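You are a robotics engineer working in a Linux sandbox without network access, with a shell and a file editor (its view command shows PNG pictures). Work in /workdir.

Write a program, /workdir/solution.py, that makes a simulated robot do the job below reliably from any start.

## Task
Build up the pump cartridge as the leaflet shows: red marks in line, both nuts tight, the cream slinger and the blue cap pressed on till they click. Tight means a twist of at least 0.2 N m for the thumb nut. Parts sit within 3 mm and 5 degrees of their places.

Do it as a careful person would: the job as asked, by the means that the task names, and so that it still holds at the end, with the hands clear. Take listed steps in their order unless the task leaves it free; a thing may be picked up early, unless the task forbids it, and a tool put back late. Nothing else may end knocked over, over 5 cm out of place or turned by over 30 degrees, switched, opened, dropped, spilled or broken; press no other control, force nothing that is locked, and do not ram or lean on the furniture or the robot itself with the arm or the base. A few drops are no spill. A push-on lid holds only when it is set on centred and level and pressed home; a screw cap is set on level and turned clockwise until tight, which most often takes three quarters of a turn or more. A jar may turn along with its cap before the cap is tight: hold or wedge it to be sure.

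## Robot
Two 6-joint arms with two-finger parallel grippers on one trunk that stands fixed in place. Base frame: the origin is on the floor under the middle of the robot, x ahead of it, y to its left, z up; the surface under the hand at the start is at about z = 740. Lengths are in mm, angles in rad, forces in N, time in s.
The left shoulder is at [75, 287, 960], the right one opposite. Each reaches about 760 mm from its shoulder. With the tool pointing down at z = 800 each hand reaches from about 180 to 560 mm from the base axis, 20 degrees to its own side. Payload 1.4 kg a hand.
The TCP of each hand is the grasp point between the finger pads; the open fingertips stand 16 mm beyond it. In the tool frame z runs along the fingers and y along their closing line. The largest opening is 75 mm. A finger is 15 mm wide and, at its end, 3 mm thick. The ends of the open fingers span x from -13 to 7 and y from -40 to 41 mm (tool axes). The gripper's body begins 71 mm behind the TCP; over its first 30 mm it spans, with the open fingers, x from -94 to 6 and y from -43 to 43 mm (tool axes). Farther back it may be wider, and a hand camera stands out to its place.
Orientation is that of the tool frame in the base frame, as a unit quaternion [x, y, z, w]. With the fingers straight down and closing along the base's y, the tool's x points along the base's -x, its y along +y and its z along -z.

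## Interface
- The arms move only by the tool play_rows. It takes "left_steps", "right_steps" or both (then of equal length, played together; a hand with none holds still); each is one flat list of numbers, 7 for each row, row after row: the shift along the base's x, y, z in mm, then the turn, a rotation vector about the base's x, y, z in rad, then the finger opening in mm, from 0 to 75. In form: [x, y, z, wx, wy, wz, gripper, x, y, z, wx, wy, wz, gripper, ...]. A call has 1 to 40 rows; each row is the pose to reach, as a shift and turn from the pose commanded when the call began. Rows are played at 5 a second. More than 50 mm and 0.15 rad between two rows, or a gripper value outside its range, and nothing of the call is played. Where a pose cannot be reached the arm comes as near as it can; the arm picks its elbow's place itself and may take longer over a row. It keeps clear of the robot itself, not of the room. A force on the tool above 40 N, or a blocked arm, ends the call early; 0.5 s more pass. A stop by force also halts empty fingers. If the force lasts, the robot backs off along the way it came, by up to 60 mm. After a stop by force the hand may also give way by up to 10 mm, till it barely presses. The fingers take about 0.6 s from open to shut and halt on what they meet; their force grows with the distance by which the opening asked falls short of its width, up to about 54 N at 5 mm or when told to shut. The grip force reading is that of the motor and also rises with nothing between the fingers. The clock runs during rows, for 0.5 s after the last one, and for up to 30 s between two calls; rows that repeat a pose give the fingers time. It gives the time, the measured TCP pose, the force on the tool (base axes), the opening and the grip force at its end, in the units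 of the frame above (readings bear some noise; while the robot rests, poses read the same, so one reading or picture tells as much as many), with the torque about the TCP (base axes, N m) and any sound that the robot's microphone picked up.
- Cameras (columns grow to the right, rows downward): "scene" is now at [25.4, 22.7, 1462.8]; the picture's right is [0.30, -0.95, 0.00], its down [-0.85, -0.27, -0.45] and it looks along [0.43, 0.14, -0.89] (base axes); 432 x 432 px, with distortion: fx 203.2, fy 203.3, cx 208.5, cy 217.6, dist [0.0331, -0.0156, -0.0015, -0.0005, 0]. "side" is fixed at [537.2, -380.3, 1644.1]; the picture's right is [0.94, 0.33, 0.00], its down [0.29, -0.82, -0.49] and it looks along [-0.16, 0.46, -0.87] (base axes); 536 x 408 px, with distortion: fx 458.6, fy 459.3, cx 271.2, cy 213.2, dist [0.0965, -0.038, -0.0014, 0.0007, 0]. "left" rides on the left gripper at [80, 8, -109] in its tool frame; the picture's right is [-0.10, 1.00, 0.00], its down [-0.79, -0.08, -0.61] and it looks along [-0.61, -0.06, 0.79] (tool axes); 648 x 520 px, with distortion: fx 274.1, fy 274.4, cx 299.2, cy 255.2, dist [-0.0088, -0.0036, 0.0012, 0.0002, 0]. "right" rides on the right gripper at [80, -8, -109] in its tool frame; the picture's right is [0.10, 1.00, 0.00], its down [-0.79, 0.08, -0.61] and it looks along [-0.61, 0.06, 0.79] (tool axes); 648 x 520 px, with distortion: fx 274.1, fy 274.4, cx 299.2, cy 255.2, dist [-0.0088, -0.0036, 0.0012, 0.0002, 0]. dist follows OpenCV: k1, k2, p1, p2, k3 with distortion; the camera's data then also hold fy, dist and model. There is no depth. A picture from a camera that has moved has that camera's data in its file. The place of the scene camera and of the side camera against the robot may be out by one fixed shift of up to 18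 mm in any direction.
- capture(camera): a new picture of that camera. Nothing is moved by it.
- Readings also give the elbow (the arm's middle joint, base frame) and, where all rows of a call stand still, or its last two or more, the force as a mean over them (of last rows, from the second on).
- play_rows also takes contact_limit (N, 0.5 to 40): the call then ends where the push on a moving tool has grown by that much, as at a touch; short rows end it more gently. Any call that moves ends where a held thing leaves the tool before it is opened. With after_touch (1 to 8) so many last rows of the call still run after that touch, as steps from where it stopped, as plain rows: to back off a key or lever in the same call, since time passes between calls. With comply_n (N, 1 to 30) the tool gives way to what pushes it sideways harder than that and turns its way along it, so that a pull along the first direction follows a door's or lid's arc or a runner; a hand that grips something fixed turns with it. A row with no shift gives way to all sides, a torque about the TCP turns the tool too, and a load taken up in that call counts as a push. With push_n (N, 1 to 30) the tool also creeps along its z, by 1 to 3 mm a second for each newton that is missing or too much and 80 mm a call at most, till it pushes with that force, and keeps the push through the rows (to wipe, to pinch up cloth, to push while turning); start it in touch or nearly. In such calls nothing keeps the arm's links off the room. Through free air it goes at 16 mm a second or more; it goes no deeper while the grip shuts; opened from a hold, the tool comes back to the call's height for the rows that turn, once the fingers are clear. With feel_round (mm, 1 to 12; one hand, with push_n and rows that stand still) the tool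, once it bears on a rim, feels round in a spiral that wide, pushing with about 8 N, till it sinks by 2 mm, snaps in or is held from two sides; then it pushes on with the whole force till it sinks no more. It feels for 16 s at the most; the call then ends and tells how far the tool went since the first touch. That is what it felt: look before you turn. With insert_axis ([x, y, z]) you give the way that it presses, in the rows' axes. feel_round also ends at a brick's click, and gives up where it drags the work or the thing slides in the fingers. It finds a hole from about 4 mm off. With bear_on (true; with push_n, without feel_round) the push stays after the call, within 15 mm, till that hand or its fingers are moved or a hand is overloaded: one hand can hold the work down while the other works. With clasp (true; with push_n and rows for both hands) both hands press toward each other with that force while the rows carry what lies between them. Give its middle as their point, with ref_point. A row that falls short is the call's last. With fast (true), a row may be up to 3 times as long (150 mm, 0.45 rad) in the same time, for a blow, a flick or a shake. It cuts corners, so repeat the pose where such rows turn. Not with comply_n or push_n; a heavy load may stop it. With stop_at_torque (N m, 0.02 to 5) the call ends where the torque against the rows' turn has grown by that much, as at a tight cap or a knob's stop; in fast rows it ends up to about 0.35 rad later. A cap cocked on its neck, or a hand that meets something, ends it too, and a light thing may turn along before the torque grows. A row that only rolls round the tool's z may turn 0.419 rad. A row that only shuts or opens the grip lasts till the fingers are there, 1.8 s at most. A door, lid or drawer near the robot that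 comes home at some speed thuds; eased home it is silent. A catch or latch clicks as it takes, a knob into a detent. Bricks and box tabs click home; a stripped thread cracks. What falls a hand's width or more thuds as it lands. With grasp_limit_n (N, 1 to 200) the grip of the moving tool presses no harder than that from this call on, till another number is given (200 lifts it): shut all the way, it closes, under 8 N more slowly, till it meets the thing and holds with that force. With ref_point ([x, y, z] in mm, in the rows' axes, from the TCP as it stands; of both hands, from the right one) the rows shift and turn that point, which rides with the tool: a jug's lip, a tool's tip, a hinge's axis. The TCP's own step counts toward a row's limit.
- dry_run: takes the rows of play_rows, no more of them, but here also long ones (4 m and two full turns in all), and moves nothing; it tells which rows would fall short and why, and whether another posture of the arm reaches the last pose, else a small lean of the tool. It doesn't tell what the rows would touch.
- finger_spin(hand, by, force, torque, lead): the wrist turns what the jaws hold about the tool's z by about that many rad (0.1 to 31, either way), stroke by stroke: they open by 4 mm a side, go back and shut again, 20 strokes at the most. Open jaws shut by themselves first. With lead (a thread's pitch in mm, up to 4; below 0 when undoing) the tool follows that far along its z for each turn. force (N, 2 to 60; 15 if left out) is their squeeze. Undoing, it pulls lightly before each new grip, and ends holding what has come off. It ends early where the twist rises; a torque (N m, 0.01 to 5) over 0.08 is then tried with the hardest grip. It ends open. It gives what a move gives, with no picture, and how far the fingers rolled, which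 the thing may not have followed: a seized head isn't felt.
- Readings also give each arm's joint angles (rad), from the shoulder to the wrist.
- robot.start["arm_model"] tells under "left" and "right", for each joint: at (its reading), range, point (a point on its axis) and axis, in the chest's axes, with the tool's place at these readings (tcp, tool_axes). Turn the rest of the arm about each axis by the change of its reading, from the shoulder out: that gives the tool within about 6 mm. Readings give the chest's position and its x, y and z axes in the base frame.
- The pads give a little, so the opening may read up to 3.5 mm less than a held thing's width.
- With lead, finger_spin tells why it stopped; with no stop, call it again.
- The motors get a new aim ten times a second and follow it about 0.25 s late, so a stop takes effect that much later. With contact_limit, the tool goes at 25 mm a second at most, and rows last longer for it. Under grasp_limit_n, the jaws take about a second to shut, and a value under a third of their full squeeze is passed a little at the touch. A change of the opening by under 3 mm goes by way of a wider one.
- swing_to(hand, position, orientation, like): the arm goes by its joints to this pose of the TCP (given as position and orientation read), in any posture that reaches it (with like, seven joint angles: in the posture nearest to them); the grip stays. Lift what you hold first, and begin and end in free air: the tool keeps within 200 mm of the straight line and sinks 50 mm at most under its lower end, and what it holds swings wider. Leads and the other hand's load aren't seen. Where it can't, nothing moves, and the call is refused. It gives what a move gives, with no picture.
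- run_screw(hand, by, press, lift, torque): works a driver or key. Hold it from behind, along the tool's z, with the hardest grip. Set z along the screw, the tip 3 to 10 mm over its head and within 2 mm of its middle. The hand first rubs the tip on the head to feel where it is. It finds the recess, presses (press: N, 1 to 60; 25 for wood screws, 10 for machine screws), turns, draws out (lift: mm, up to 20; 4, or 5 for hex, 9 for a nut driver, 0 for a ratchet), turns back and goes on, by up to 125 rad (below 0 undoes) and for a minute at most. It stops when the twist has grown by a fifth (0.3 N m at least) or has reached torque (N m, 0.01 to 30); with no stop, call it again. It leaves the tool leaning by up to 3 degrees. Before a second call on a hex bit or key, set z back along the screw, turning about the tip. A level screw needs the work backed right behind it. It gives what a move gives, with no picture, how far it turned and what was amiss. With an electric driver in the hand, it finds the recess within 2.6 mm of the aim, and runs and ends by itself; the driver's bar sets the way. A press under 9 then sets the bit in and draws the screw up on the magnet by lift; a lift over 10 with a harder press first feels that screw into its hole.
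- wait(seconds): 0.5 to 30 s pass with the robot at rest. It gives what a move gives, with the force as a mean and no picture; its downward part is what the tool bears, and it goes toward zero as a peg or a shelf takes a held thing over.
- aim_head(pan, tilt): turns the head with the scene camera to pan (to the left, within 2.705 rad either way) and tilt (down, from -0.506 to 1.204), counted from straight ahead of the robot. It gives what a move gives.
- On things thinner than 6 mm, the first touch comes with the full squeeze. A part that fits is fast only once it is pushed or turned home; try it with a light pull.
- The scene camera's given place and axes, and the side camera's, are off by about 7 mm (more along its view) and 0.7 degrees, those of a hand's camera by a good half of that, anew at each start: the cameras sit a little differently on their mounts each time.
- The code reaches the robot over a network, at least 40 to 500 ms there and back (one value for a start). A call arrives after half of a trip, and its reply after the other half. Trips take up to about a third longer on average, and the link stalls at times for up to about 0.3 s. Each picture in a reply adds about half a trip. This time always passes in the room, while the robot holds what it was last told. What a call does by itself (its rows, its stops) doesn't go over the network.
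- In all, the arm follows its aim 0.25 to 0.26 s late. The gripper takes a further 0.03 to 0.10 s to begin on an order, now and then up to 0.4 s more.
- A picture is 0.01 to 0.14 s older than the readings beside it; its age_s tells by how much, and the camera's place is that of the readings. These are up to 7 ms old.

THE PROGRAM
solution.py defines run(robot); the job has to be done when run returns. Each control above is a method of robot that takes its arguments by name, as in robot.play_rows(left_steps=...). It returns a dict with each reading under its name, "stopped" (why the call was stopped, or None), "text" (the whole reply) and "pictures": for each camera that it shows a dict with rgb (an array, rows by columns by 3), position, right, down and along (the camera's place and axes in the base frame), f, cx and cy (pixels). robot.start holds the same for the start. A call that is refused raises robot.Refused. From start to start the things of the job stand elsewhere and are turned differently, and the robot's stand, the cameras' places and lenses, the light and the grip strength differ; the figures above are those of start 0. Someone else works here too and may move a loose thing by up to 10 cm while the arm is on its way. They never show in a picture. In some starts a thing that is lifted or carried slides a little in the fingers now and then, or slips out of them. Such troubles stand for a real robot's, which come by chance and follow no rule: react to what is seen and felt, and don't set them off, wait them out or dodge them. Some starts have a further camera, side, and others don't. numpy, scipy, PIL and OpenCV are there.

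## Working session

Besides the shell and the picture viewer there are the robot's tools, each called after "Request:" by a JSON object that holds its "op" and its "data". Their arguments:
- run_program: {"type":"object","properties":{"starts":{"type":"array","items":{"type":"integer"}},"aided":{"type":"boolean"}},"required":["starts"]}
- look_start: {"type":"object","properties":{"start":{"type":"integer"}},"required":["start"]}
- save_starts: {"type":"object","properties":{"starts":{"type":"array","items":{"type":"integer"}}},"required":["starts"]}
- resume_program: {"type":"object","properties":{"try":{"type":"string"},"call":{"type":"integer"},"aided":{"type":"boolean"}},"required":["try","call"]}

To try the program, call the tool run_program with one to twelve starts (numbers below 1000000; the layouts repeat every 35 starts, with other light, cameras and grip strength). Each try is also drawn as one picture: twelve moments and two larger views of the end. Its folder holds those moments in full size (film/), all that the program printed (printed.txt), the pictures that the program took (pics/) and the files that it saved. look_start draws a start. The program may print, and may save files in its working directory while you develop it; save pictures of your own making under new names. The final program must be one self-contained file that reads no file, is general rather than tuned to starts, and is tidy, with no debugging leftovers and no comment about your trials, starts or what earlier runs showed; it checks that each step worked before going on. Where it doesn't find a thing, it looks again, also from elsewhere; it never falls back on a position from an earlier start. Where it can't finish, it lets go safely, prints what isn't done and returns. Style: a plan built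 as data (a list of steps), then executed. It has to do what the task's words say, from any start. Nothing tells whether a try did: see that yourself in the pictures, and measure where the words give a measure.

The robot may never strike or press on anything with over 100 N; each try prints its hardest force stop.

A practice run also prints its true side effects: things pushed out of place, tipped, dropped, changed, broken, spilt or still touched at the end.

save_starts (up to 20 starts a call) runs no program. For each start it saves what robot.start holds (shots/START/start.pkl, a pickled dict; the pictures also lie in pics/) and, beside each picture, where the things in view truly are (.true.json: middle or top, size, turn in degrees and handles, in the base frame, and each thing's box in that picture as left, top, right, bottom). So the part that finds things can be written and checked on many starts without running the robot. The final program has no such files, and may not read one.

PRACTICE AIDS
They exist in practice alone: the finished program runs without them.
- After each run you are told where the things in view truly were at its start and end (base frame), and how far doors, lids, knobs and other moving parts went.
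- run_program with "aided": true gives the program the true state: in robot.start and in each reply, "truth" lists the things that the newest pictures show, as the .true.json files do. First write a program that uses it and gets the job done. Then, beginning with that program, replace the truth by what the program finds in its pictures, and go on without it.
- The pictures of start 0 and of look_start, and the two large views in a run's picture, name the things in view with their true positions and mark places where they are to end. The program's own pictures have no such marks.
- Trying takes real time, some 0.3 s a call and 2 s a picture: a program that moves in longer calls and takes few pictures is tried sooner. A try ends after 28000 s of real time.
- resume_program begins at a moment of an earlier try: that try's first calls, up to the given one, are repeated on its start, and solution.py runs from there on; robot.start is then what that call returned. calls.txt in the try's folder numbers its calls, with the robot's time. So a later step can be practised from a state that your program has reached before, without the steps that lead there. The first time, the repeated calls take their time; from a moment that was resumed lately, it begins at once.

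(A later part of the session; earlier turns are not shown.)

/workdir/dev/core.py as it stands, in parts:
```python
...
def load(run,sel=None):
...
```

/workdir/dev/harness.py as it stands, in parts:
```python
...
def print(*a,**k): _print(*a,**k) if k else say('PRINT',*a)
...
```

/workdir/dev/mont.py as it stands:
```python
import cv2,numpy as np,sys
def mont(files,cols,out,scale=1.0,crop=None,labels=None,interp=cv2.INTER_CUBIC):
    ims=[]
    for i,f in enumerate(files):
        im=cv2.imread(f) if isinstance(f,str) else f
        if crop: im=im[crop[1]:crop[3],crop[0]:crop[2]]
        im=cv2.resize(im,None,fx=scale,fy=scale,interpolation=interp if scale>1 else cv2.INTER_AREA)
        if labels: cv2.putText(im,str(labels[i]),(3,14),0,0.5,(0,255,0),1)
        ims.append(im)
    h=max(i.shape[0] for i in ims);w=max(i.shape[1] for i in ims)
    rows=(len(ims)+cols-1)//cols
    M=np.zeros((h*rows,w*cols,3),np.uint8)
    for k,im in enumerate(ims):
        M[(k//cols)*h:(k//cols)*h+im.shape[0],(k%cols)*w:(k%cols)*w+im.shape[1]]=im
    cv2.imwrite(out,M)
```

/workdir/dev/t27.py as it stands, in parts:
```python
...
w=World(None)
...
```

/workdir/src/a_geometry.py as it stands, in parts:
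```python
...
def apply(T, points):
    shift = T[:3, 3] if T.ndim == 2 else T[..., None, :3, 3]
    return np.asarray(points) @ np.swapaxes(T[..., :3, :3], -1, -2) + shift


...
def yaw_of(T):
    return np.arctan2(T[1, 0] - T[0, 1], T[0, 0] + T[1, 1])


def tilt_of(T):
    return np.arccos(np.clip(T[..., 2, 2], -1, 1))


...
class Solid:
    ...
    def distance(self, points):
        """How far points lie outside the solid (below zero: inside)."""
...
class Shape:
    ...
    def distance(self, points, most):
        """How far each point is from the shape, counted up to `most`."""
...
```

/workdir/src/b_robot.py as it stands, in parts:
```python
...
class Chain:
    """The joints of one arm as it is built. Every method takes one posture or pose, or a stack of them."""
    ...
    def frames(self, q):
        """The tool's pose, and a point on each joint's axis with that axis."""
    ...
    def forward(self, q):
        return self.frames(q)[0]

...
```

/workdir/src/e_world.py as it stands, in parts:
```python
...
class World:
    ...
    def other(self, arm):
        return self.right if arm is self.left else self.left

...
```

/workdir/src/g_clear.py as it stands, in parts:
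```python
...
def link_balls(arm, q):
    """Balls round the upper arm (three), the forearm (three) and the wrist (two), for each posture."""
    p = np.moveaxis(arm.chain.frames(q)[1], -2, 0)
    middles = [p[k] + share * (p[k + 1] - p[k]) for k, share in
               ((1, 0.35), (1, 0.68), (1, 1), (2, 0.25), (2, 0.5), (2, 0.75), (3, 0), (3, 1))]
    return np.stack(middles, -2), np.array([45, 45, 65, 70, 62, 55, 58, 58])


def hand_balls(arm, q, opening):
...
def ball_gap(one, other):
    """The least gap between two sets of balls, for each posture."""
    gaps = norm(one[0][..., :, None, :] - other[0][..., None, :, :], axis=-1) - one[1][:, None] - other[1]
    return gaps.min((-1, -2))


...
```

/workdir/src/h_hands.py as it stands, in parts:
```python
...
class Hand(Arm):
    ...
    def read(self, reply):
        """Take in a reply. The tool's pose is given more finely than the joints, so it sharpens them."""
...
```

```bash
cd /workdir/dev; cat > t29.py <<'E'
from t27 import *
from scipy.optimize import minimize
Dm=[];lab_=[]
for a,q,op,p,oop,lab,why in S:
    o=w.other(a);a.opening,o.opening=op,oop
    if why=='body' or np.isnan(q).any(): continue
    B=[]
    for x,y in ((a,q),(o,p)):
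        lb=link_balls(x,y);hb=hand_balls(x,y,x.opening);B.append((np.r_[lb[0],hb[0]],np.r_[lb[1],hb[1]]))
    b=B[0][0][2:];bg=min((BASE_PLATE.distance(b,500)-B[0][1][2:]).min(),ball_gap((b,B[0][1][2:]),(COLUMNS[:,:3],COLUMNS[:,3])))
    if lab==2 and bg<25: continue
    Dm.append(cdist(B[0][0],B[1][0])-B[0][1][:,None]-B[1][1]);lab_.append(lab)
Dm=np.array(Dm);lab=np.array(lab_);print(np.bincount(lab))
grp=[slice(0,6),slice(6,7),slice(7,8),slice(22,23),[8,9,10,11,14,15,16,17],[12,13,18,19],slice(20,22)];nm=['arm','L6','L7','mot','fing','body','cam']
F={}
for i in range(7):
    for j in range(i,7):
        F[nm[i],nm[j]]=np.minimum(Dm[:,grp[i]][:,:,grp[j]].min((1,2)),Dm[:,grp[j]][:,:,grp[i]].min((1,2)))
for k,v in F.items(): print(k,np.sort(v[lab<2])[[0,2,5,10,25]],end='; ')
print()
LL=Dm[:,:8,:8].min((1,2));LH=np.minimum(Dm[:,:8,8:].min((1,2)),Dm[:,8:,:8].min((1,2)));HH=Dm[:,8:,8:].min((1,2))
for m1,m2,m3 in ((35,20,0),(50,30,0),(55,35,0),(55,40,0),(60,40,5),(60,45,10)):
    g=np.minimum.reduce([LL-m1,LH-m2,HH-m3]);print(m1,m2,m3,'missed boundary',(g[lab==1]>0).mean().round(3),'missed hit',(g[lab==2]>0).mean().round(3),'false alarm',(g[lab==0]<0).sum())
E
python t29.py
```

```text
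[3772  334  719]
('arm', 'arm') [32. 47. 57. 82. 93.]; ('arm', 'L6') [-15.  -9.  11.  24.  39.]; ('arm', 'L7') [ 2.  6.  9. 16. 23.]; ('arm', 'mot') [ 2. 15. 18. 21. 32.]; ('arm', 'fing') [-31. -24. -22. -18. -11.]; ('arm', 'body') [-23. -19. -17. -11.  -3.]; ('arm', 'cam') [-26.  -9.   1.  17.  30.]; ('L6', 'L6') [-17. -16.  -9.  12.  33.]; ('L6', 'L7') [-38. -29. -18. -12.   8.]; ('L6', 'mot') [-16.  -4.   1.   8.  17.]; ('L6', 'fing') [-22. -20. -19. -18. -14.]; ('L6', 'body') [-24. -18. -15. -13.  -9.]; ('L6', 'cam') [-23. -21. -20. -14.  -5.]; ('L7', 'L7') [-15.  -6.  -3.   6.  15.]; ('L7', 'mot') [-3.  0.  4. 10. 18.]; ('L7', 'fing') [-40. -33. -30. -28. -24.]; ('L7', 'body') [-34. -31. -26. -21. -16.]; ('L7', 'cam') [-45. -34. -27. -23. -17.]; ('mot', 'mot') [ 4. 13. 21. 25. 32.]; ('mot', 'fing') [-32. -30. -26. -22. -18.]; ('mot', 'body') [-21. -17. -15. -13.  -7.]; ('mot', 'cam') [-37. -29. -24. -17.  -4.]; ('fing', 'fing') [-58. -53. -50. -49. -45.]; ('fing', 'body') [-59. -57. -54. -48. -44.]; ('fing', 'cam') [-47. -45. -43. -41. -35.]; ('body', 'body') [-51. -45. -42. -38. -30.]; ('body', 'cam') [-59. -46. -41. -37. -29.]; ('cam', 'cam') [-38. -27. -24. -19.  -9.]; 
35 20 0 missed boundary 0.195 missed hit 0.0 false alarm 1383
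50 30 0 missed boundary 0.072 missed hit 0.0 false alarm 1390
55 35 0 missed boundary 0.039 missed hit 0.0 false alarm 1394
55 40 0 missed boundary 0.009 missed hit 0.0 false alarm 1395
60 40 5 missed boundary 0.009 missed hit 0.0 false alarm 1395
60 45 10 missed boundary 0.009 missed hit 0.0 false alarm 1398
```

```bash
cd /workdir/dev; cat > t29.py <<'E'
from t27 import *
Dm=[];lab_=[]
for a,q,op,p,oop,lab,why in S:
    o=w.other(a);a.opening,o.opening=op,oop
    if why=='body' or np.isnan(q).any(): continue
    B=[]
    for x,y in ((a,q),(o,p)):
        T,P,_=x.chain.frames(y);pts=[P[1],P[2],P[3],P[4],apply(T,np.array([-44,0,-101.])),apply(T,np.array([-44,0,-64.])),T[:3,3]]
        B.append(np.array([np.linspace(u,v,12) for u,v in pairwise(pts)]))
    lb=link_balls(a,q);hb=hand_balls(a,q,op);b=np.r_[lb[0],hb[0]][2:];r=np.r_[lb[1],hb[1]][2:]
    bg=min((BASE_PLATE.distance(b,500)-r).min(),ball_gap((b,r),(COLUMNS[:,:3],COLUMNS[:,3])))
    if lab==2 and bg<25: continue
    Dm.append(norm(B[0][:,None,:,None]-B[1][None,:,None],axis=-1).min((2,3)));lab_.append(lab)
Dm=np.array(Dm);lab=np.array(lab_);nm='up fore wrist mot body fing'.split()
for i in range(1,6):
    for j in range(i,6):
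        v=np.minimum(Dm[:,i,j],Dm[:,j,i]);print(nm[i],nm[j],'free',np.sort(v[lab==0])[[0,2,5,10,25,60]],'bound',np.sort(v[lab==1])[[0,2,5,10,25,50,100,150,200,300]])
E
python t29.py
```

```text
fore fore free [ 95.  99. 104. 130. 154. 167.] bound [123. 139. 141. 147. 163. 177. 200. 217. 231. 277.]
fore wrist free [ 77.  87.  95. 102. 123. 141.] bound [ 98. 106. 123. 125. 136. 146. 158. 176. 189. 232.]
fore mot free [ 78.  87.  94. 101. 109. 119.] bound [ 98. 105. 106. 111. 121. 130. 144. 153. 165. 194.]
fore body free [ 75.  82.  89.  93.  97. 106.] bound [ 87.  89.  97. 100. 109. 120. 136. 148. 165. 199.]
fore fing free [66. 67. 68. 73. 82. 92.] bound [ 60.  64.  68.  71.  88. 104. 127. 147. 167. 213.]
wrist wrist free [ 77.  87.  97. 103. 125. 136.] bound [ 95. 106. 115. 123. 131. 140. 154. 172. 187. 232.]
wrist mot free [ 78.  85.  94.  98. 106. 113.] bound [ 95.  99. 103. 105. 114. 122. 130. 142. 148. 186.]
wrist body free [77. 78. 83. 87. 92. 98.] bound [ 74.  76.  87.  92.  99. 107. 121. 131. 142. 171.]
wrist fing free [51. 57. 60. 65. 70. 78.] bound [ 54.  58.  62.  67.  74.  85. 103. 118. 133. 173.]
mot mot free [ 84.  87.  91.  93.  99. 108.] bound [ 96.  98. 103. 106. 114. 125. 139. 147. 159. 203.]
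mot body free [58. 67. 69. 76. 81. 87.] bound [ 71.  74.  81.  88. 100. 109. 124. 135. 148. 179.]
mot fing free [26. 33. 39. 45. 53. 62.] bound [ 49.  54.  58.  62.  75.  86. 101. 114. 127. 167.]
body body free [43. 52. 57. 63. 71. 81.] bound [ 71.  78.  97. 102. 109. 126. 142. 158. 174. 219.]
body fing free [20. 28. 31. 34. 42. 50.] bound [ 49.  56.  60.  65.  78.  95. 114. 129. 147. 193.]
fing fing free [ 4. 12. 16. 25. 34. 43.] bound [ 53.  57.  60.  70.  83. 106. 127. 144. 164. 216.]
```

```bash
cd /workdir/runs; cat > ../dev/lg <<'E'
#!/bin/bash
# lg run from to [pattern]
awk -v a=$2 -v b=$3 '$1+0>=a && $1+0<=b' /workdir/runs/$1/log.txt | grep -E "${4:-.}" | grep -v "settle" | sed -e 's/  */ /g' -e 's/\[ /[/g' -e 's/ \]/]/g' -e 's/\[0\.[0-9]s\]//' -e 's/Fitter\.//' -e 's/\. / /g' -e 's/\.\]/]/g' -e 's/-0\b\([^.]\)/0\1/g' | cut -c1-${W:-150}
E
chmod +x ../dev/lg; ../dev/lg 028_start129 694 760 "tap|caught|choose|close_on|see . thumb|pass_on|set_down" | grep -v False| head -40; for s in 130 131 134 135 137 138 139; do echo $s; grep -B1 "is_caught True" 028_start$s/log.txt | grep tap | sed 's/  */ /g'; done
```

```text
 694 choose_grip thumb nut at [615 -87 758] cost inf 
 694 choose_grip thumb nut at [616 -87 759] cost inf 
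 706 choose_grip thumb nut at [616 -87 759] cost 4.53 right w=24.5 lean=36 [3.3s]
 708 see r thumb nut q=0.52 n=267 d=183 [1.3 0.3 0.1 0 0 0.6]
 710 see r thumb nut q=0.45 n=293 d=160 [-0.4 -0.2 -0.2 0 0 0.8]
 712 close_on 23.8 of 24.5 
 715 see r thumb nut q=0.48 n=249 d=145 [-0.1 0 0.4 -0.1 0.3 0]
 717 see l thumb nut q=0.56 n=178 d=195 [-0.3 -0.9 -0.4 -0.2 -0.4 0.2]
 719 see l thumb nut q=0.58 n=196 d=172 [-0.1 0.8 0 0 -0.2 0]
 721 close_on 24.1 of 24.5 
 724 pass_on 
 726 see l thumb nut q=0.67 n=177 d=156 [0.1 0.5 0.2 -0.2 -0.5 0]
 730 see r thumb nut q=0.63 n=213 d=184 [0.2 0.6 -0.2 1.1 -0.1 0]
 730 see l thumb nut q=0.65 n=179 d=156 [0 0 -0.1 -0.2 0 0]
 732 tap 10 aim [0 0] [0 0.5 7.1] [0 0.2 7] F [-2.5 0.2 0.4] 
 735 tap 10 aim [0 -0.3] [-0.3 0.7 6.9] [0.2 0.5 6.9] F [-3 -0.2 0.8] 
 738 tap 10 aim [0 -0.6] [0.5 -1.9 10.6] [0.9 -2.2 10.5] F [0.4 0.1 3.4] 
 741 tap 10 aim [0 -0.6] [0.9 -1.3 10.4] [1.1 -1.6 10.2] F [-1.2 1.4 4.3] 
 744 tap 10 aim [-0.6 -0.6] [-0.7 -0.5 7.2] [-0.4 -0.1 7.1] F [0 0 2] 
 747 tap 10 aim [0.9 0] [-0.6 -0.6 7.1] [-0.6 -1 7] F [-0.3 1.2 1.7] 
 750 tap 10 aim [1.2 0.3] [1.6 -0.1 10.5] [1.8 -0.1 10.5] F [0.5 0.9 4.2] 
 753 tap 10 aim [0.9 0.9] [1.1 0.6 10.5] [1.2 0.3 10.5] F [-0.6 1 3.9] 
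 756 tap 10 aim [-1.2 0.9] [-0.7 0.9 10.5] [-0.4 -0.4 7.4] F [0.5 -0.9 0.6] 
 759 tap 10 aim [-1.8 0.3] [-0.9 -0.2 7.2] [-0.5 -0.3 7.2] F [1 -0.8 1.5] 
130
 550 Fitter.tap 10 aim [-0.3 0.6] [0.1 0.1 7.6] [-0.8 0.5 8. ] F [3.1 4.4 1.1] [0.0s]
131
 467 Fitter.tap 10 aim [ 0.6 -0.3] [0.8 0.6 8.1] [2. 0.7 4.9] F [ 3.3 -1.8 0.9] [0.0s]
134
 433 Fitter.tap 10 aim [-0. -0.] [-0.1 -0.6 7.3] [ 0.1 -0.4 7.3] F [2.2 2.5 1.1] [0.0s]
 601 Fitter.tap 10 aim [-0. -0.] [-0.1 0.3 6.7] [0.1 0.1 6.7] F [-1.4 1.2 -1. ] [0.0s]
135
 484 Fitter.tap 10 aim [-0. -0.3] [ 0.8 -0.1 6.5] [0.7 0.4 6.7] F [-0.8 -1.3 -1.4] [0.0s]
137
 655 Fitter.tap 10 aim [-0. -0.] [-0.9 -0.2 8. ] [-0.6 -0.5 8. ] F [-1.5 0.9 0.8] [0.0s]
138
 555 Fitter.tap 10 aim [ 1.5 -0.3] [0.3 0.3 7.6] [ 0. -0.1 5.9] F [ 0.5 0.5 -1. ] [0.0s]
 799 Fitter.tap 10 aim [-0. -0.] [-0.2 0. 8. ] [-0.3 -0.6 5.6] F [-0.6 -0.5 1.2] [0.0s]
139
 776 Fitter.tap 10 aim [ 0.6 -0.9] [ 0.1 -0.6 9.2] [ 0.8 -0.1 7. ] F [-0.4 0.5 -0.3] [0.0s]
 926 Fitter.tap 10 aim [-0. -0.] [-0.5 0.5 5.7] [-0.2 0.4 6.3] F [-2.3 -2.6 -0.5] [0.0s]
```

```bash
cd /workdir; cat > dev/cl.py <<'E'
import sys;sys.path.insert(0,'/workdir/dev')
from core import *
np.set_printoptions(suppress=True,precision=1,linewidth=200)
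C=pickle.load(open(f'/workdir/runs/{sys.argv[1]}/calls.pkl','rb'))
f=lambda v,p=1:' '.join(f'{x:.{p}f}' for x in v)
for spec in sys.argv[2:]:
  a,b=map(int,spec.split('-'));T0=None
  for n,name,cq,q,F,M,goal,held in C:
    if a<=n<=b:
        ch=Chain(1 if name=='left' else -1);T,K=ch.forward(q),ch.forward(cq);T0=T if T0 is None else T0
        print(n,name[0],'d',f(T[:3,3]-T0[:3,3]),'yaw',f([yaw_of(T@inv(T0))],2),'| lead',f(K[:3,3]-T[:3,3]),f([yaw_of(K@inv(T))],3),'F',f(F,0),'Mz',f(M[2:],2),'lean',round(180-tilt_of(T)/DEG))
E
python dev/cl.py 028_start129 732-736; python dev/cl.py 028_start134 433-434 601-602;python dev/cl.py 028_start135 484-485; python dev/cl.py 028_start134 440-490; dev/lg 028_start134 435 495 "tight|stroke|see"
```

```text
732 l d 0.0 0.0 0.0 yaw 0.00 | lead 1.1 -1.1 -1.5 0.002 F -2 0 0 Mz 0.00 lean 3
733 l d 0.3 -0.3 8.8 yaw 0.00 | lead 0.8 -1.0 1.7 -0.001 F -0 0 0 Mz -0.01 lean 3
734 l d 0.0 0.4 -0.2 yaw -0.00 | lead -0.4 -2.1 -0.2 0.003 F -1 -1 2 Mz 0.00 lean 2
735 l d 0.4 0.3 -0.2 yaw -0.01 | lead 0.7 -1.3 -1.4 0.008 F -3 -0 1 Mz -0.04 lean 3
736 l d 0.3 0.7 10.2 yaw -0.01 | lead 1.2 -1.7 0.1 0.003 F -0 -1 -1 Mz -0.03 lean 3
433 r d 0.0 0.0 0.0 yaw 0.00 | lead 0.5 0.2 -1.1 -0.008 F 2 2 1 Mz 0.02 lean 4
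434 r d -0.1 0.1 0.7 yaw 0.00 | lead 0.8 0.2 10.4 -0.003 F 1 2 -2 Mz 0.00 lean 4
601 l d 0.0 0.0 0.0 yaw 0.00 | lead 3.1 -3.4 -2.0 -0.004 F -1 1 -1 Mz 0.00 lean 42
602 l d 0.2 0.4 1.0 yaw 0.00 | lead 2.9 -3.7 8.6 -0.006 F 4 -0 -2 Mz -0.03 lean 41
484 r d 0.0 0.0 0.0 yaw 0.00 | lead 0.4 0.9 -0.9 -0.004 F -1 -1 -1 Mz 0.04 lean 6
485 r d 0.8 -0.1 0.6 yaw 0.00 | lead -0.3 1.5 10.2 -0.001 F 0 2 -2 Mz -0.03 lean 5
441 l d 0.0 0.0 0.0 yaw 0.00 | lead -0.3 0.7 -0.1 0.001 F -0 1 0 Mz -0.02 lean 2
442 l d -0.4 0.6 -2.0 yaw -3.13 | lead -1.2 1.9 2.3 -0.009 F 5 -3 -1 Mz 0.05 lean 2
443 l d 1.8 -0.3 -0.2 yaw -0.01 | lead -0.7 1.3 2.4 0.008 F 4 -2 0 Mz 0.00 lean 2
444 l d 0.7 2.0 -2.5 yaw -3.12 | lead -1.5 0.6 2.5 -0.014 F 2 -2 1 Mz 0.05 lean 2
445 l d 0.9 0.6 -0.8 yaw -0.01 | lead 0.1 0.4 2.4 0.009 F -2 1 -1 Mz 0.01 lean 2
446 l d 1.7 1.1 1.5 yaw 0.00 | lead -0.6 -0.0 0.1 -0.002 F -0 1 -1 Mz 0.00 lean 2
447 l d -0.1 1.6 -0.6 yaw -3.13 | lead -0.6 0.7 0.4 -0.013 F 3 -4 -0 Mz 0.03 lean 2
448 l d 1.3 -0.5 -1.1 yaw -0.01 | lead -0.2 1.3 2.5 0.009 F 4 -2 -0 Mz -0.02 lean 2
449 l d 1.4 2.3 -2.9 yaw -3.12 | lead -2.2 0.1 2.3 -0.014 F 1 -2 -0 Mz 0.09 lean 2
450 l d 2.4 -0.6 -1.2 yaw -0.01 | lead -1.3 1.4 2.2 0.008 F 3 -3 1 Mz 0.00 lean 2
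451 l d 0.8 1.7 -4.1 yaw -3.13 | lead -1.6 0.7 2.9 -0.013 F -1 0 1 Mz 0.04 lean 2
452 l d 1.8 -1.4 -1.4 yaw -0.01 | lead -0.8 2.2 1.9 0.009 F 0 1 0 Mz -0.01 lean 2
453 l d 1.1 2.0 -3.8 yaw -3.13 | lead -1.9 0.4 2.2 -0.013 F -3 2 1 Mz 0.04 lean 2
454 l d 1.6 -0.1 -2.4 yaw -0.00 | lead -0.5 0.9 2.3 0.007 F 5 -2 0 Mz -0.03 lean 2
455 l d 0.6 -0.1 -0.9 yaw 0.00 | lead 0.5 0.9 0.9 -0.001 F -1 0 0 Mz 0.04 lean 2
456 l d 0.5 1.4 -2.5 yaw -3.13 | lead -1.0 1.0 1.0 -0.014 F 3 -3 -0 Mz 0.07 lean 2
457 l d 1.6 -0.1 -1.6 yaw -0.00 | lead -0.1 1.0 1.8 0.004 F 0 -1 -1 Mz -0.06 lean 2
458 l d 0.4 2.2 -4.7 yaw -3.14 | lead -0.9 0.2 2.7 -0.002 F -4 2 0 Mz 0.07 lean 2
459 l d 1.6 -1.1 -2.1 yaw -0.01 | lead -0.2 1.9 1.7 0.007 F 1 0 -1 Mz -0.01 lean 2
460 l d 1.0 2.0 -4.8 yaw -3.13 | lead -1.5 0.5 2.3 -0.010 F 2 -1 2 Mz 0.07 lean 2
461 l d 1.9 -1.1 -2.6 yaw -0.01 | lead -0.4 1.9 1.7 0.009 F 3 -1 0 Mz -0.02 lean 2
462 l d 0.6 1.8 -5.0 yaw -3.13 | lead -1.0 0.6 2.1 -0.005 F 5 -4 -0 Mz 0.04 lean 2
463 l d 2.0 0.2 -3.2 yaw -0.01 | lead -0.5 0.7 1.9 0.007 F 6 -2 -1 Mz 0.01 lean 2
464 l d 1.7 0.9 -2.4 yaw 0.00 | lead -0.3 -0.1 1.1 0.001 F -0 -1 -1 Mz 0.01 lean 2
465 l d -0.6 0.9 -4.5 yaw -3.13 | lead 0.2 1.3 1.3 -0.012 F 2 -1 2 Mz 0.02 lean 2
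466 l d 1.4 -1.4 -3.4 yaw -0.01 | lead 0.1 2.1 1.8 0.011 F 2 -2 1 Mz -0.04 lean 2
467 l d 0.7 1.4 -5.8 yaw -3.12 | lead -1.1 0.8 2.1 -0.017 F 1 0 1 Mz 0.09 lean 2
468 l d 1.5 0.3 -3.3 yaw -0.00 | lead 0.0 0.3 1.3 0.004 F 6 -3 0 Mz 0.01 lean 2
469 l d 0.1 -0.4 -3.0 yaw -0.72 | lead 0.0 -0.0 0.0 -0.000 F 1 -1 -0 Mz -0.17 lean 2
470 l d 0.0 -0.2 -3.1 yaw -0.72 | lead 0.1 -0.1 0.1 -0.000 F 1 -0 1 Mz -0.12 lean 2
471 l d -0.4 -0.8 -3.0 yaw -0.73 | lead -0.4 0.6 0.0 -0.041 F -0 1 -0 Mz 0.15 lean 2
472 l d 0.7 -2.1 -4.2 yaw 0.01 | lead 1.2 2.2 1.4 -0.008 F -3 1 -0 Mz -0.07 lean 2
473 l d 2.0 -0.3 -3.2 yaw 0.02 | lead -0.1 0.4 0.4 -0.015 F -1 1 -1 Mz 0.03 lean 2
474 l d 1.2 -0.2 -3.1 yaw -0.00 | lead 0.0 -0.0 0.0 -0.000 F 1 -0 1 Mz -0.01 lean 2
475 l d 1.1 -0.2 -3.2 yaw -0.00 | lead 0.1 0.0 0.1 0.000 F 1 1 -1 Mz 0.06 lean 2
476 l d 0.4 -0.7 -3.4 yaw -0.01 | lead -1.4 0.5 0.3 -0.036 F -1 1 1 Mz 0.23 lean 2
477 l d 2.0 -0.5 -3.4 yaw 0.00 | lead -0.2 0.6 0.1 0.001 F 0 -0 1 Mz 0.01 lean 2
478 l d 1.4 -0.2 -3.7 yaw 0.01 | lead 0.4 0.3 0.4 -0.005 F -1 1 0 Mz 0.03 lean 2
479 l d 1.0 -0.4 -3.5 yaw -0.12 | lead -0.0 0.0 -0.0 0.000 F 2 -1 0 Mz -0.25 lean 2
480 l d 1.1 -0.3 -3.6 yaw -0.12 | lead -0.0 -0.1 0.1 -0.002 F 1 -1 0 Mz -0.14 lean 2
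481 l d 0.0 -0.9 -3.5 yaw -0.12 | lead -1.0 0.5 -0.0 -0.043 F 1 -0 1 Mz 0.07 lean 2
482 l d 0.3 -1.5 -7.3 yaw 0.02 | lead 1.5 1.6 3.5 -0.018 F 1 -2 -1 Mz -0.01 lean 2
483 l d 0.8 0.1 -4.1 yaw 0.03 | lead 1.1 0.0 0.3 -0.026 F -1 1 -0 Mz -0.02 lean 2
484 l d 2.4 -0.0 -3.9 yaw -0.16 | lead 0.0 0.0 0.0 0.000 F 4 -2 1 Mz -0.33 lean 2
485 l d 2.3 0.1 -4.0 yaw -0.15 | lead 0.1 -0.1 0.2 -0.007 F 2 -0 0 Mz -0.18 lean 2
486 l d 1.6 -0.3 -4.1 yaw -0.15 | lead -1.2 0.3 0.2 -0.049 F 3 -1 2 Mz 0.03 lean 2
487 l d -0.0 -1.6 -6.6 yaw 0.03 | lead 1.9 1.7 2.5 -0.023 F 4 -3 -1 Mz -0.04 lean 2
488 l d 0.4 0.0 -4.9 yaw 0.04 | lead 1.4 0.1 0.7 -0.034 F -1 0 -0 Mz -0.01 lean 2
489 l d 2.4 -0.3 -4.5 yaw -0.17 | lead 0.0 0.0 0.0 0.000 F 2 -0 1 Mz -0.07 lean 2
490 l d 2.4 -0.2 -4.6 yaw -0.17 | lead -0.0 -0.1 0.1 -0.000 F 3 -1 0 Mz -0.04 lean 2
 437 stroke left 7.2 3.1 [1.0s]
 437 stroke right 6.6 3.1 
 440 see l stand q=0.64 n=716 d=235 [1.7 -0.3 -0.2 -0.1 -0.1 0]
 440 see l end cover q=0.81 n=552 d=208 [0.2 0.4 -0.3 -0.2 0.1 -0.1]
 440 see l thumb nut q=0.58 n=249 d=165 [0.1 0 -0.1 0.1 -0.1 0]
 471 is_tight False [0.03 0.03 0.15] 22.8 
 476 is_tight False [-0.01 -0.05 0.23] 23.1 
 481 is_tight False [0.12 0.12 0.07] 23.1 
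 486 is_tight False [0.14 0.17 0.03] 22.6 
 491 is_tight False [0.05 0.05 0.2] 22.7 
```

```bash
cd /workdir; cat > dev/t30.py <<'E'
import sys;sys.path.insert(0,'/workdir/dev')
from core import *
import glob,re
for d in sorted(glob.glob(f'/workdir/runs/{sys.argv[1]}*')):
    C=pickle.load(open(d+'/calls.pkl','rb'));L=open(d+'/log.txt').read().split('\n');start=None
    for l in L:
        if 'is_caught True' in l: start=int(l[:4]);sk=[]
        if start and ' stroke ' in l: sk.append(l.split()[2:5]);s0=int(l[:4])
        if start and '!!' in l and 'torque grew' in l:
            n=int(l[:4]);cs=[c for c in C if s0+3<c[0]<=n];cs=[c for c in cs if c[1]==cs[-1][1]];ch=Chain(1 if cs[0][1]=='left' else -1)
            y=np.array([yaw_of(ch.forward(b[3])@inv(ch.forward(a[3]))) for a,b in pairwise(cs)]);dq=np.diff([c[3][5] for c in cs])*ch.side
            cw=np.sign(dq)==np.sign(dq[-1])
            print(d[-3:],start,n,sk,'total',np.abs(y)[cw].sum().round(1),'last',y[-1].round(2),'Mz',[round(float(c[5][2]),2) for c,k,v in zip(cs[1:],cw,y) if k and abs(v)>.1]);start=None
E
python dev/t30.py 028; python dev/cl.py 028_start130 586-588 648-653; grep -h "left the tool" runs/028_start130/log.txt | head -1
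```

```text
130 551 586 [['left', '7.5', '3.1'], ['right', '4.1', '1.8']] total 38.2 last -0.73 Mz [0.08, 0.08, 0.06, 0.04, 0.04, -0.01, 0.06, 0.02, 0.05, 0.1, 0.06, 0.04, -0.1]
131 468 503 [['left', '7.5', '3.1'], ['right', '5.1', '2.4']] total 38.1 last -0.65 Mz [0.08, 0.07, 0.1, 0.09, 0.03, 0.09, 0.05, 0.04, 0.05, 0.07, 0.01, 0.04, -0.08]
134 434 469 [['left', '7.2', '3.1'], ['right', '6.6', '3.1']] total 38.2 last -0.72 Mz [0.05, 0.05, 0.03, 0.09, 0.04, 0.04, 0.07, 0.07, 0.07, 0.04, 0.02, 0.09, -0.17]
134 602 639 [['left', '5.6', '2.9'], ['right', '3.4', '1.8']] total 38.1 last -0.87 Mz [0.08, 0.02, 0.06, 0.08, 0.04, 0.1, 0.06, 0.04, 0.05, 0.04, 0.05, 0.05, 0.05, -0.07]
135 485 520 [['left', '7.5', '3.1'], ['right', '7.2', '3.1']] total 37.9 last -0.44 Mz [0.05, 0.05, 0.06, 0.09, 0.07, 0.07, 0.07, 0.04, 0.08, 0.06, 0.05, 0.15, -0.13]
137 656 691 [['left', '7.5', '3.1'], ['right', '-2.5', '1.0']] total 37.8 last -0.44 Mz [0.06, 0.08, 0.06, 0.04, 0.05, 0.04, 0.07, 0.08, 0.05, 0.1, 0.05, 0.11, -0.06]
138 556 591 [['left', '7.5', '3.1'], ['right', '3.9', '1.8']] total 38.0 last -0.54 Mz [0.08, 0.05, 0.12, 0.08, 0.06, 0.03, 0.02, 0.05, 0.06, 0.06, 0.09, 0.14, -0.04]
138 800 835 [['left', '7.5', '3.1'], ['right', '0.8', '1.6']] total 38.0 last -0.56 Mz [0.02, 0.08, 0.08, 0.07, 0.06, 0.07, 0.05, 0.03, 0.03, 0.0, 0.06, 0.09, -0.11]
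139 777 812 [['left', '7.5', '3.1'], ['right', '2.6', '1.8']] total 38.1 last -0.68 Mz [0.03, 0.09, 0.09, 0.04, 0.1, 0.06, 0.07, 0.05, 0.06, 0.04, 0.09, 0.09, -0.1]
139 927 962 [['left', '6.8', '3.1'], ['right', '3.0', '1.6']] total 39.5 last -1.99 Mz [0.03, 0.01, 0.05, 0.03, 0.01, 0.02, 0.02, 0.02, 0.06, 0.07, 0.05, 0.05, -0.1]
586 l d 0.0 0.0 0.0 yaw 0.00 | lead 0.0 0.0 -0.0 -0.000 F 1 0 1 Mz -0.10 lean 1
587 l d 0.1 0.0 -0.1 yaw 0.00 | lead -0.1 -0.0 0.1 -0.000 F 0 1 0 Mz -0.02 lean 1
588 l d -0.3 -0.3 -0.0 yaw -0.01 | lead -0.3 0.9 0.0 -0.041 F 1 -0 2 Mz 0.15 lean 1
648 l d 0.0 0.0 0.0 yaw 0.00 | lead 0.9 -0.4 4.0 -0.012 F 0 -0 -0 Mz -0.01 lean 2
649 l d 1.7 0.2 -13.3 yaw -0.02 | lead 0.4 -0.4 0.8 -0.008 F 1 -1 -0 Mz 0.02 lean 1
651 l d 1.3 -0.5 -40.7 yaw -0.02 | lead 1.0 0.3 0.5 -0.005 F -1 0 -1 Mz 0.00 lean 1
652 l d 12.8 -13.9 -40.7 yaw -1.64 | lead 0.0 -0.0 -0.0 0.000 F -0 1 0 Mz 0.00 lean 5
653 l d 13.3 -13.1 -40.4 yaw -1.64 | lead -0.6 -0.8 -0.3 -0.003 F -2 -1 0 Mz 0.00 lean 5
 652 !! play_rows stopped in row 11 (left hand): the held thing left the tool; the commanded pose is now the measured one ['stopped in row 11 (left hand): the held thing left the tool; the commanded pose is now the measured one']
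```

```bash
cd /workdir; export W=110; dev/lg 028_start130 866 900 "tap|choose|close_on|see . (sl|short)|pass_on|set_down"; dev/lg 028_start130 970 985 "tap|lower|bear"; echo; dev/lg 028_start138 900 937 "tap|choose|close_on|pass_on|set_down|inspect"; for s in 129 131 134 137 139; do grep -m1 -B3 "snap" runs/028_start$s/log.txt | grep tap | sed 's/  */ /g'; done; grep -h "bear_down 0" runs/028_start129/log.txt | head -1; grep -h "inspect" runs/028_start130/log.txt | tail -1
```

```text
 868 see r slinger q=0.55 n=197 d=185 [1.9 -1.1 0.8 -0.6 -1.5 -0.8]
 870 see r slinger q=0.45 n=232 d=158 [-0.5 0.2 -0.4 -0.1 -0.2 -0.2]
 872 close_on 22.6 of 24.0 
 875 see r slinger q=0.47 n=188 d=145 [-0.3 0.1 0.7 -1.3 0.2 0.1]
 879 see l short rotor q=0.22 n=54 d=178 [0 0 0 0 0 0]
 879 see l slinger q=0.54 n=207 d=160 [0.3 -0.7 -0.7 1 1.1 -0.2]
 879 see r short rotor q=0.42 n=45 d=136 [0 0 0 0 0 0]
 879 see r slinger q=0.43 n=167 d=144 [-0.2 0.4 0.2 0.1 -0.1 0]
 881 tap 7 aim [0 0] [0.1 -0.1 8.1] [0.9 2.1 8.9] F [0.7 -0.7 1.1] 
 883 tap 7 aim [-0.3 0] [0.4 -0.8 8.8] [2.1 0.9 9] F [-0.4 -0.3 2.5] 
 885 tap 7 aim [-0.3 0.3] [0.4 1 8.9] [1.1 3.6 9.4] F [0 -0.2 0.6] 
 887 tap 7 aim [-0.6 0] [-0.6 1.4 9.3] [1.1 3.2 9.5] F [-0.1 -0.1 0.4] 
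 889 tap 7 aim [-0.6 0] [-0.2 -0.1 9.3] [0.3 1.2 9.7] F [0.4 -0.1 0.4] 
 891 tap 7 aim [-0.9 -0.3] [-1.3 -1.3 9.5] [-0.6 0.4 9.6] F [-1.6 -0.4 0.6] 
 893 tap 7 aim [1.2 -0.3] [1.3 -0.1 9.4] [2.5 2.4 10] F [-0.7 -0.7 1.4] 
 895 tap 7 aim [-1.2 0] [-0.8 0.7 9.4] [0.2 2.1 9.9] F [-0.6 -0.4 0] 
 897 tap 7 aim [0 -1.2] [-0.5 -1.9 9.6] [1 1.6 10.1] F [0.1 0.4 1.3] 
 899 tap 7 aim [-1.2 -0.3] [-1.4 -0.7 9.7] [-0.9 0.9 9.8] F [-0.4 -0.7 1.1] 
 977 tap 7 aim [0 0] [0.6 -0.1 6.5] [-0.1 -0.2 2.1] F [-1.2 -2 -0.1] 
 977 lower [-0.1 -0.2 2.1] lean 22 right 
 981 bear_down 0 [0.1 1.3 22.1] 

 902 inspect [0.57 2.18] [901, 902] [([0.0, -0.0], 85.0, 25, 0)] 
 902 choose_grip slinger at [497 -53 740] cost 1.18 left w=24.0 lean=16 [3.4s]
 909 close_on 22.5 of 24.0 
 918 tap 7 aim [0 0] [0 -0.1 7.1] [0.5 -1.4 7.1] F [0.6 0.2 2.7] 
 920 tap 7 aim [0 0.3] [0.1 0 7.4] [0.3 -1.3 7.4] F [-1 0.5 3.1] 
 922 tap 7 aim [-0.3 0.6] [-0.9 -0.4 7.5] [-0.7 -1.4 7.2] F [0.3 1.2 2.1] 
 924 tap 7 aim [0.3 0.9] [0.8 -0.1 7.7] [0.7 -0.5 7.6] F [-0.6 0 2.3] 
 926 tap 7 aim [-0.3 0.9] [-0.3 1.9 7.5] [0.1 1.5 7.4] F [-0.2 0.1 2.2] 
 928 tap 7 aim [-0.9 0.6] [-0.9 -0.3 7.5] [-0.5 -1 7.5] F [-0.3 0.1 2] 
 930 tap 7 aim [0.6 0.9] [0.7 1.3 7.6] [0.8 0.3 7.4] F [-1 -1 1.5] 
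 932 tap 7 aim [-0.9 0.9] [-0.8 1.1 7.5] [-0.6 0.6 7.5] F [0 0.5 2.4] 
 934 tap 7 aim [1.5 -0.3] [1.6 0.6 7.6] [1.1 -0.8 7.5] F [-1.3 -0.2 2.1] 
 936 tap 7 aim [-1.8 0.3] [-1.5 -0.2 7.6] [-1.4 -1.4 7.5] F [-0.3 0.1 3.6] 
 923 Fitter.tap 7 aim [-0. -0.] [-0.1 -1. 7.3] [ 0.5 -0.8 1.1] F [ 0.2 -1.2 1.5] [0.0s]
 870 Fitter.tap 7 aim [-0. -0.] [-0.2 -1. 3.2] [-0.7 -0. 1.3] F [3. 2.6 0.3] [0.0s]
 785 Fitter.tap 7 aim [-0. -0.] [-0.2 -0.3 4.6] [-0.3 -0.1 1.1] F [-0.1 0.1 -0.4] [0.0s]
 999 Fitter.tap 7 aim [-0. -0.] [-0.5 0.5 4.7] [-0.4 0.2 0.8] F [ 0.4 -0.1 0.2] [0.0s]
1105 Fitter.tap 7 aim [-0. -0.] [ 0.3 -0.4 4.7] [ 0.6 -0.8 1.3] F [-5.3 -5.2 -1.3] [0.0s]
 927 Fitter.bear_down 0 [ 0.4 -1.  20.9] [0.0s]
 865 Fitter.inspect [0.63 2.28] [864, 865] [([-1.0, -0.1], 85.0, 97, 0)] [0.1s]
```

```bash
cd /workdir; export W=110; dev/lg 028_start138 910 917 "see"; dev/lg 028_start138 937 1021 "see . (sl|short)|close_on|tap.*\[-?0 -?0\]|set_down"; cat dev/show.py; python dev/show.py '028*138' 915 916 -b 110 -s 4
```

```text
 912 see l stand q=0.60 n=477 d=225 [1.9 0.9 0.3 0 -0.1 -0.1]
 912 see l end cover q=0.71 n=391 d=192 [0.5 -0.2 0.4 0.1 0.2 0.1]
 912 see l slinger q=0.48 n=146 d=145 [0.2 0.1 -0.5 0.6 0.1 -0.1]
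 916 see r stand q=0.00 n=0 d=192 [0 0 0 0 0 0]
 916 see r end cover q=0.67 n=444 d=177 [0 0.4 0.3 0.1 0.1 -0.2]
 916 see r short rotor q=0.32 n=110 d=178 [0 0 0 0 0 0]
 916 see r slinger q=0.65 n=158 d=171 [0.3 0 0 -0.5 -1 0.1]
 916 see l stand q=0.56 n=521 d=210 [-0.6 -0.6 0 -0.1 0.1 0]
 916 see l end cover q=0.79 n=381 d=177 [0 -0.2 0.2 0.1 0 0.1]
 916 see l short rotor q=0.00 n=0 d=178 [0 0 0 0 0 0]
 916 see l slinger q=0.42 n=143 d=145 [0.2 0.1 0 -0.1 0 -0.1]
 941 see l slinger q=0.52 n=146 d=145 [-0.2 -0.1 -0.2 0.1 -0.6 0]
 945 see r short rotor q=0.29 n=67 d=273 [0 0 0 0 0 0]
 945 see r slinger q=0.78 n=128 d=259 [0.2 -0.5 -0.3 -0.2 -0.5 0.1]
 945 see l short rotor q=0.00 n=0 d=178 [0 0 0 0 0 0]
 945 see l slinger q=0.44 n=144 d=145 [0 0 0 0.2 0 -0.1]
 973 set_down [445 454 774] 
 987 see l slinger q=0.51 n=179 d=183 [0.1 -0.9 -0.2 0 0 -0.4]
 989 see l slinger q=0.49 n=145 d=159 [-0.1 0.1 -0.2 0 0 -0.6]
 991 close_on 22.4 of 24.0 
 995 see l slinger q=0.40 n=140 d=144 [0.2 0 0.1 0.2 0.2 0]
 999 see r short rotor q=0.26 n=77 d=229 [0 0 0 0 0 0]
 999 see r slinger q=0.70 n=102 d=213 [1.1 -1.1 -0.5 -0.1 -0.3 0]
 999 see l short rotor q=0.07 n=34 d=173 [0 0 0 0 0 0]
 999 see l slinger q=0.44 n=140 d=144 [-0.2 -0.1 -0.1 0.1 0.1 0]
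"""show.py run n1 n2 ... [-b box] [-s scale] [-f] : dumps with overlays"""
from core import *
import argparse
a=argparse.ArgumentParser();a.add_argument('run');a.add_argument('n',type=int,nargs='+');a.add_argument('-b',type=int,default=0);a.add_argument('-s',type=float,default=1);a.add_argument('-c',type=int,default=3);a.add_argument('-r',action='store_true');a.add_argument('-p',type=float,nargs=3);a=a.parse_args()
ims=[]
for n in a.n:
    p=dump(a.run,n);th,name,c=p.things,p.name,p.c
    B=[] if a.r else [(KINDS[k].shape,T) for k,T in th if k!='leaflet' and apply(inv(p.T),T[:3,3])[2]>10 and (p.shows(p.pixels(T[:3,3]),-200))]
    im=draw(p,B,a.s,(a.p or c) if a.b else None,a.b);cv2.putText(im,f'{n} {name}',(4,14),0,.5,(0,255,255),1);ims.append(im)
while len(ims)%a.c and len(ims)>a.c: ims.append(ims[0]*0)
cv2.imwrite('/workdir/v/a.png',np.vstack([np.hstack(ims[i:i+a.c]) for i in range(0,len(ims),a.c)]))
```

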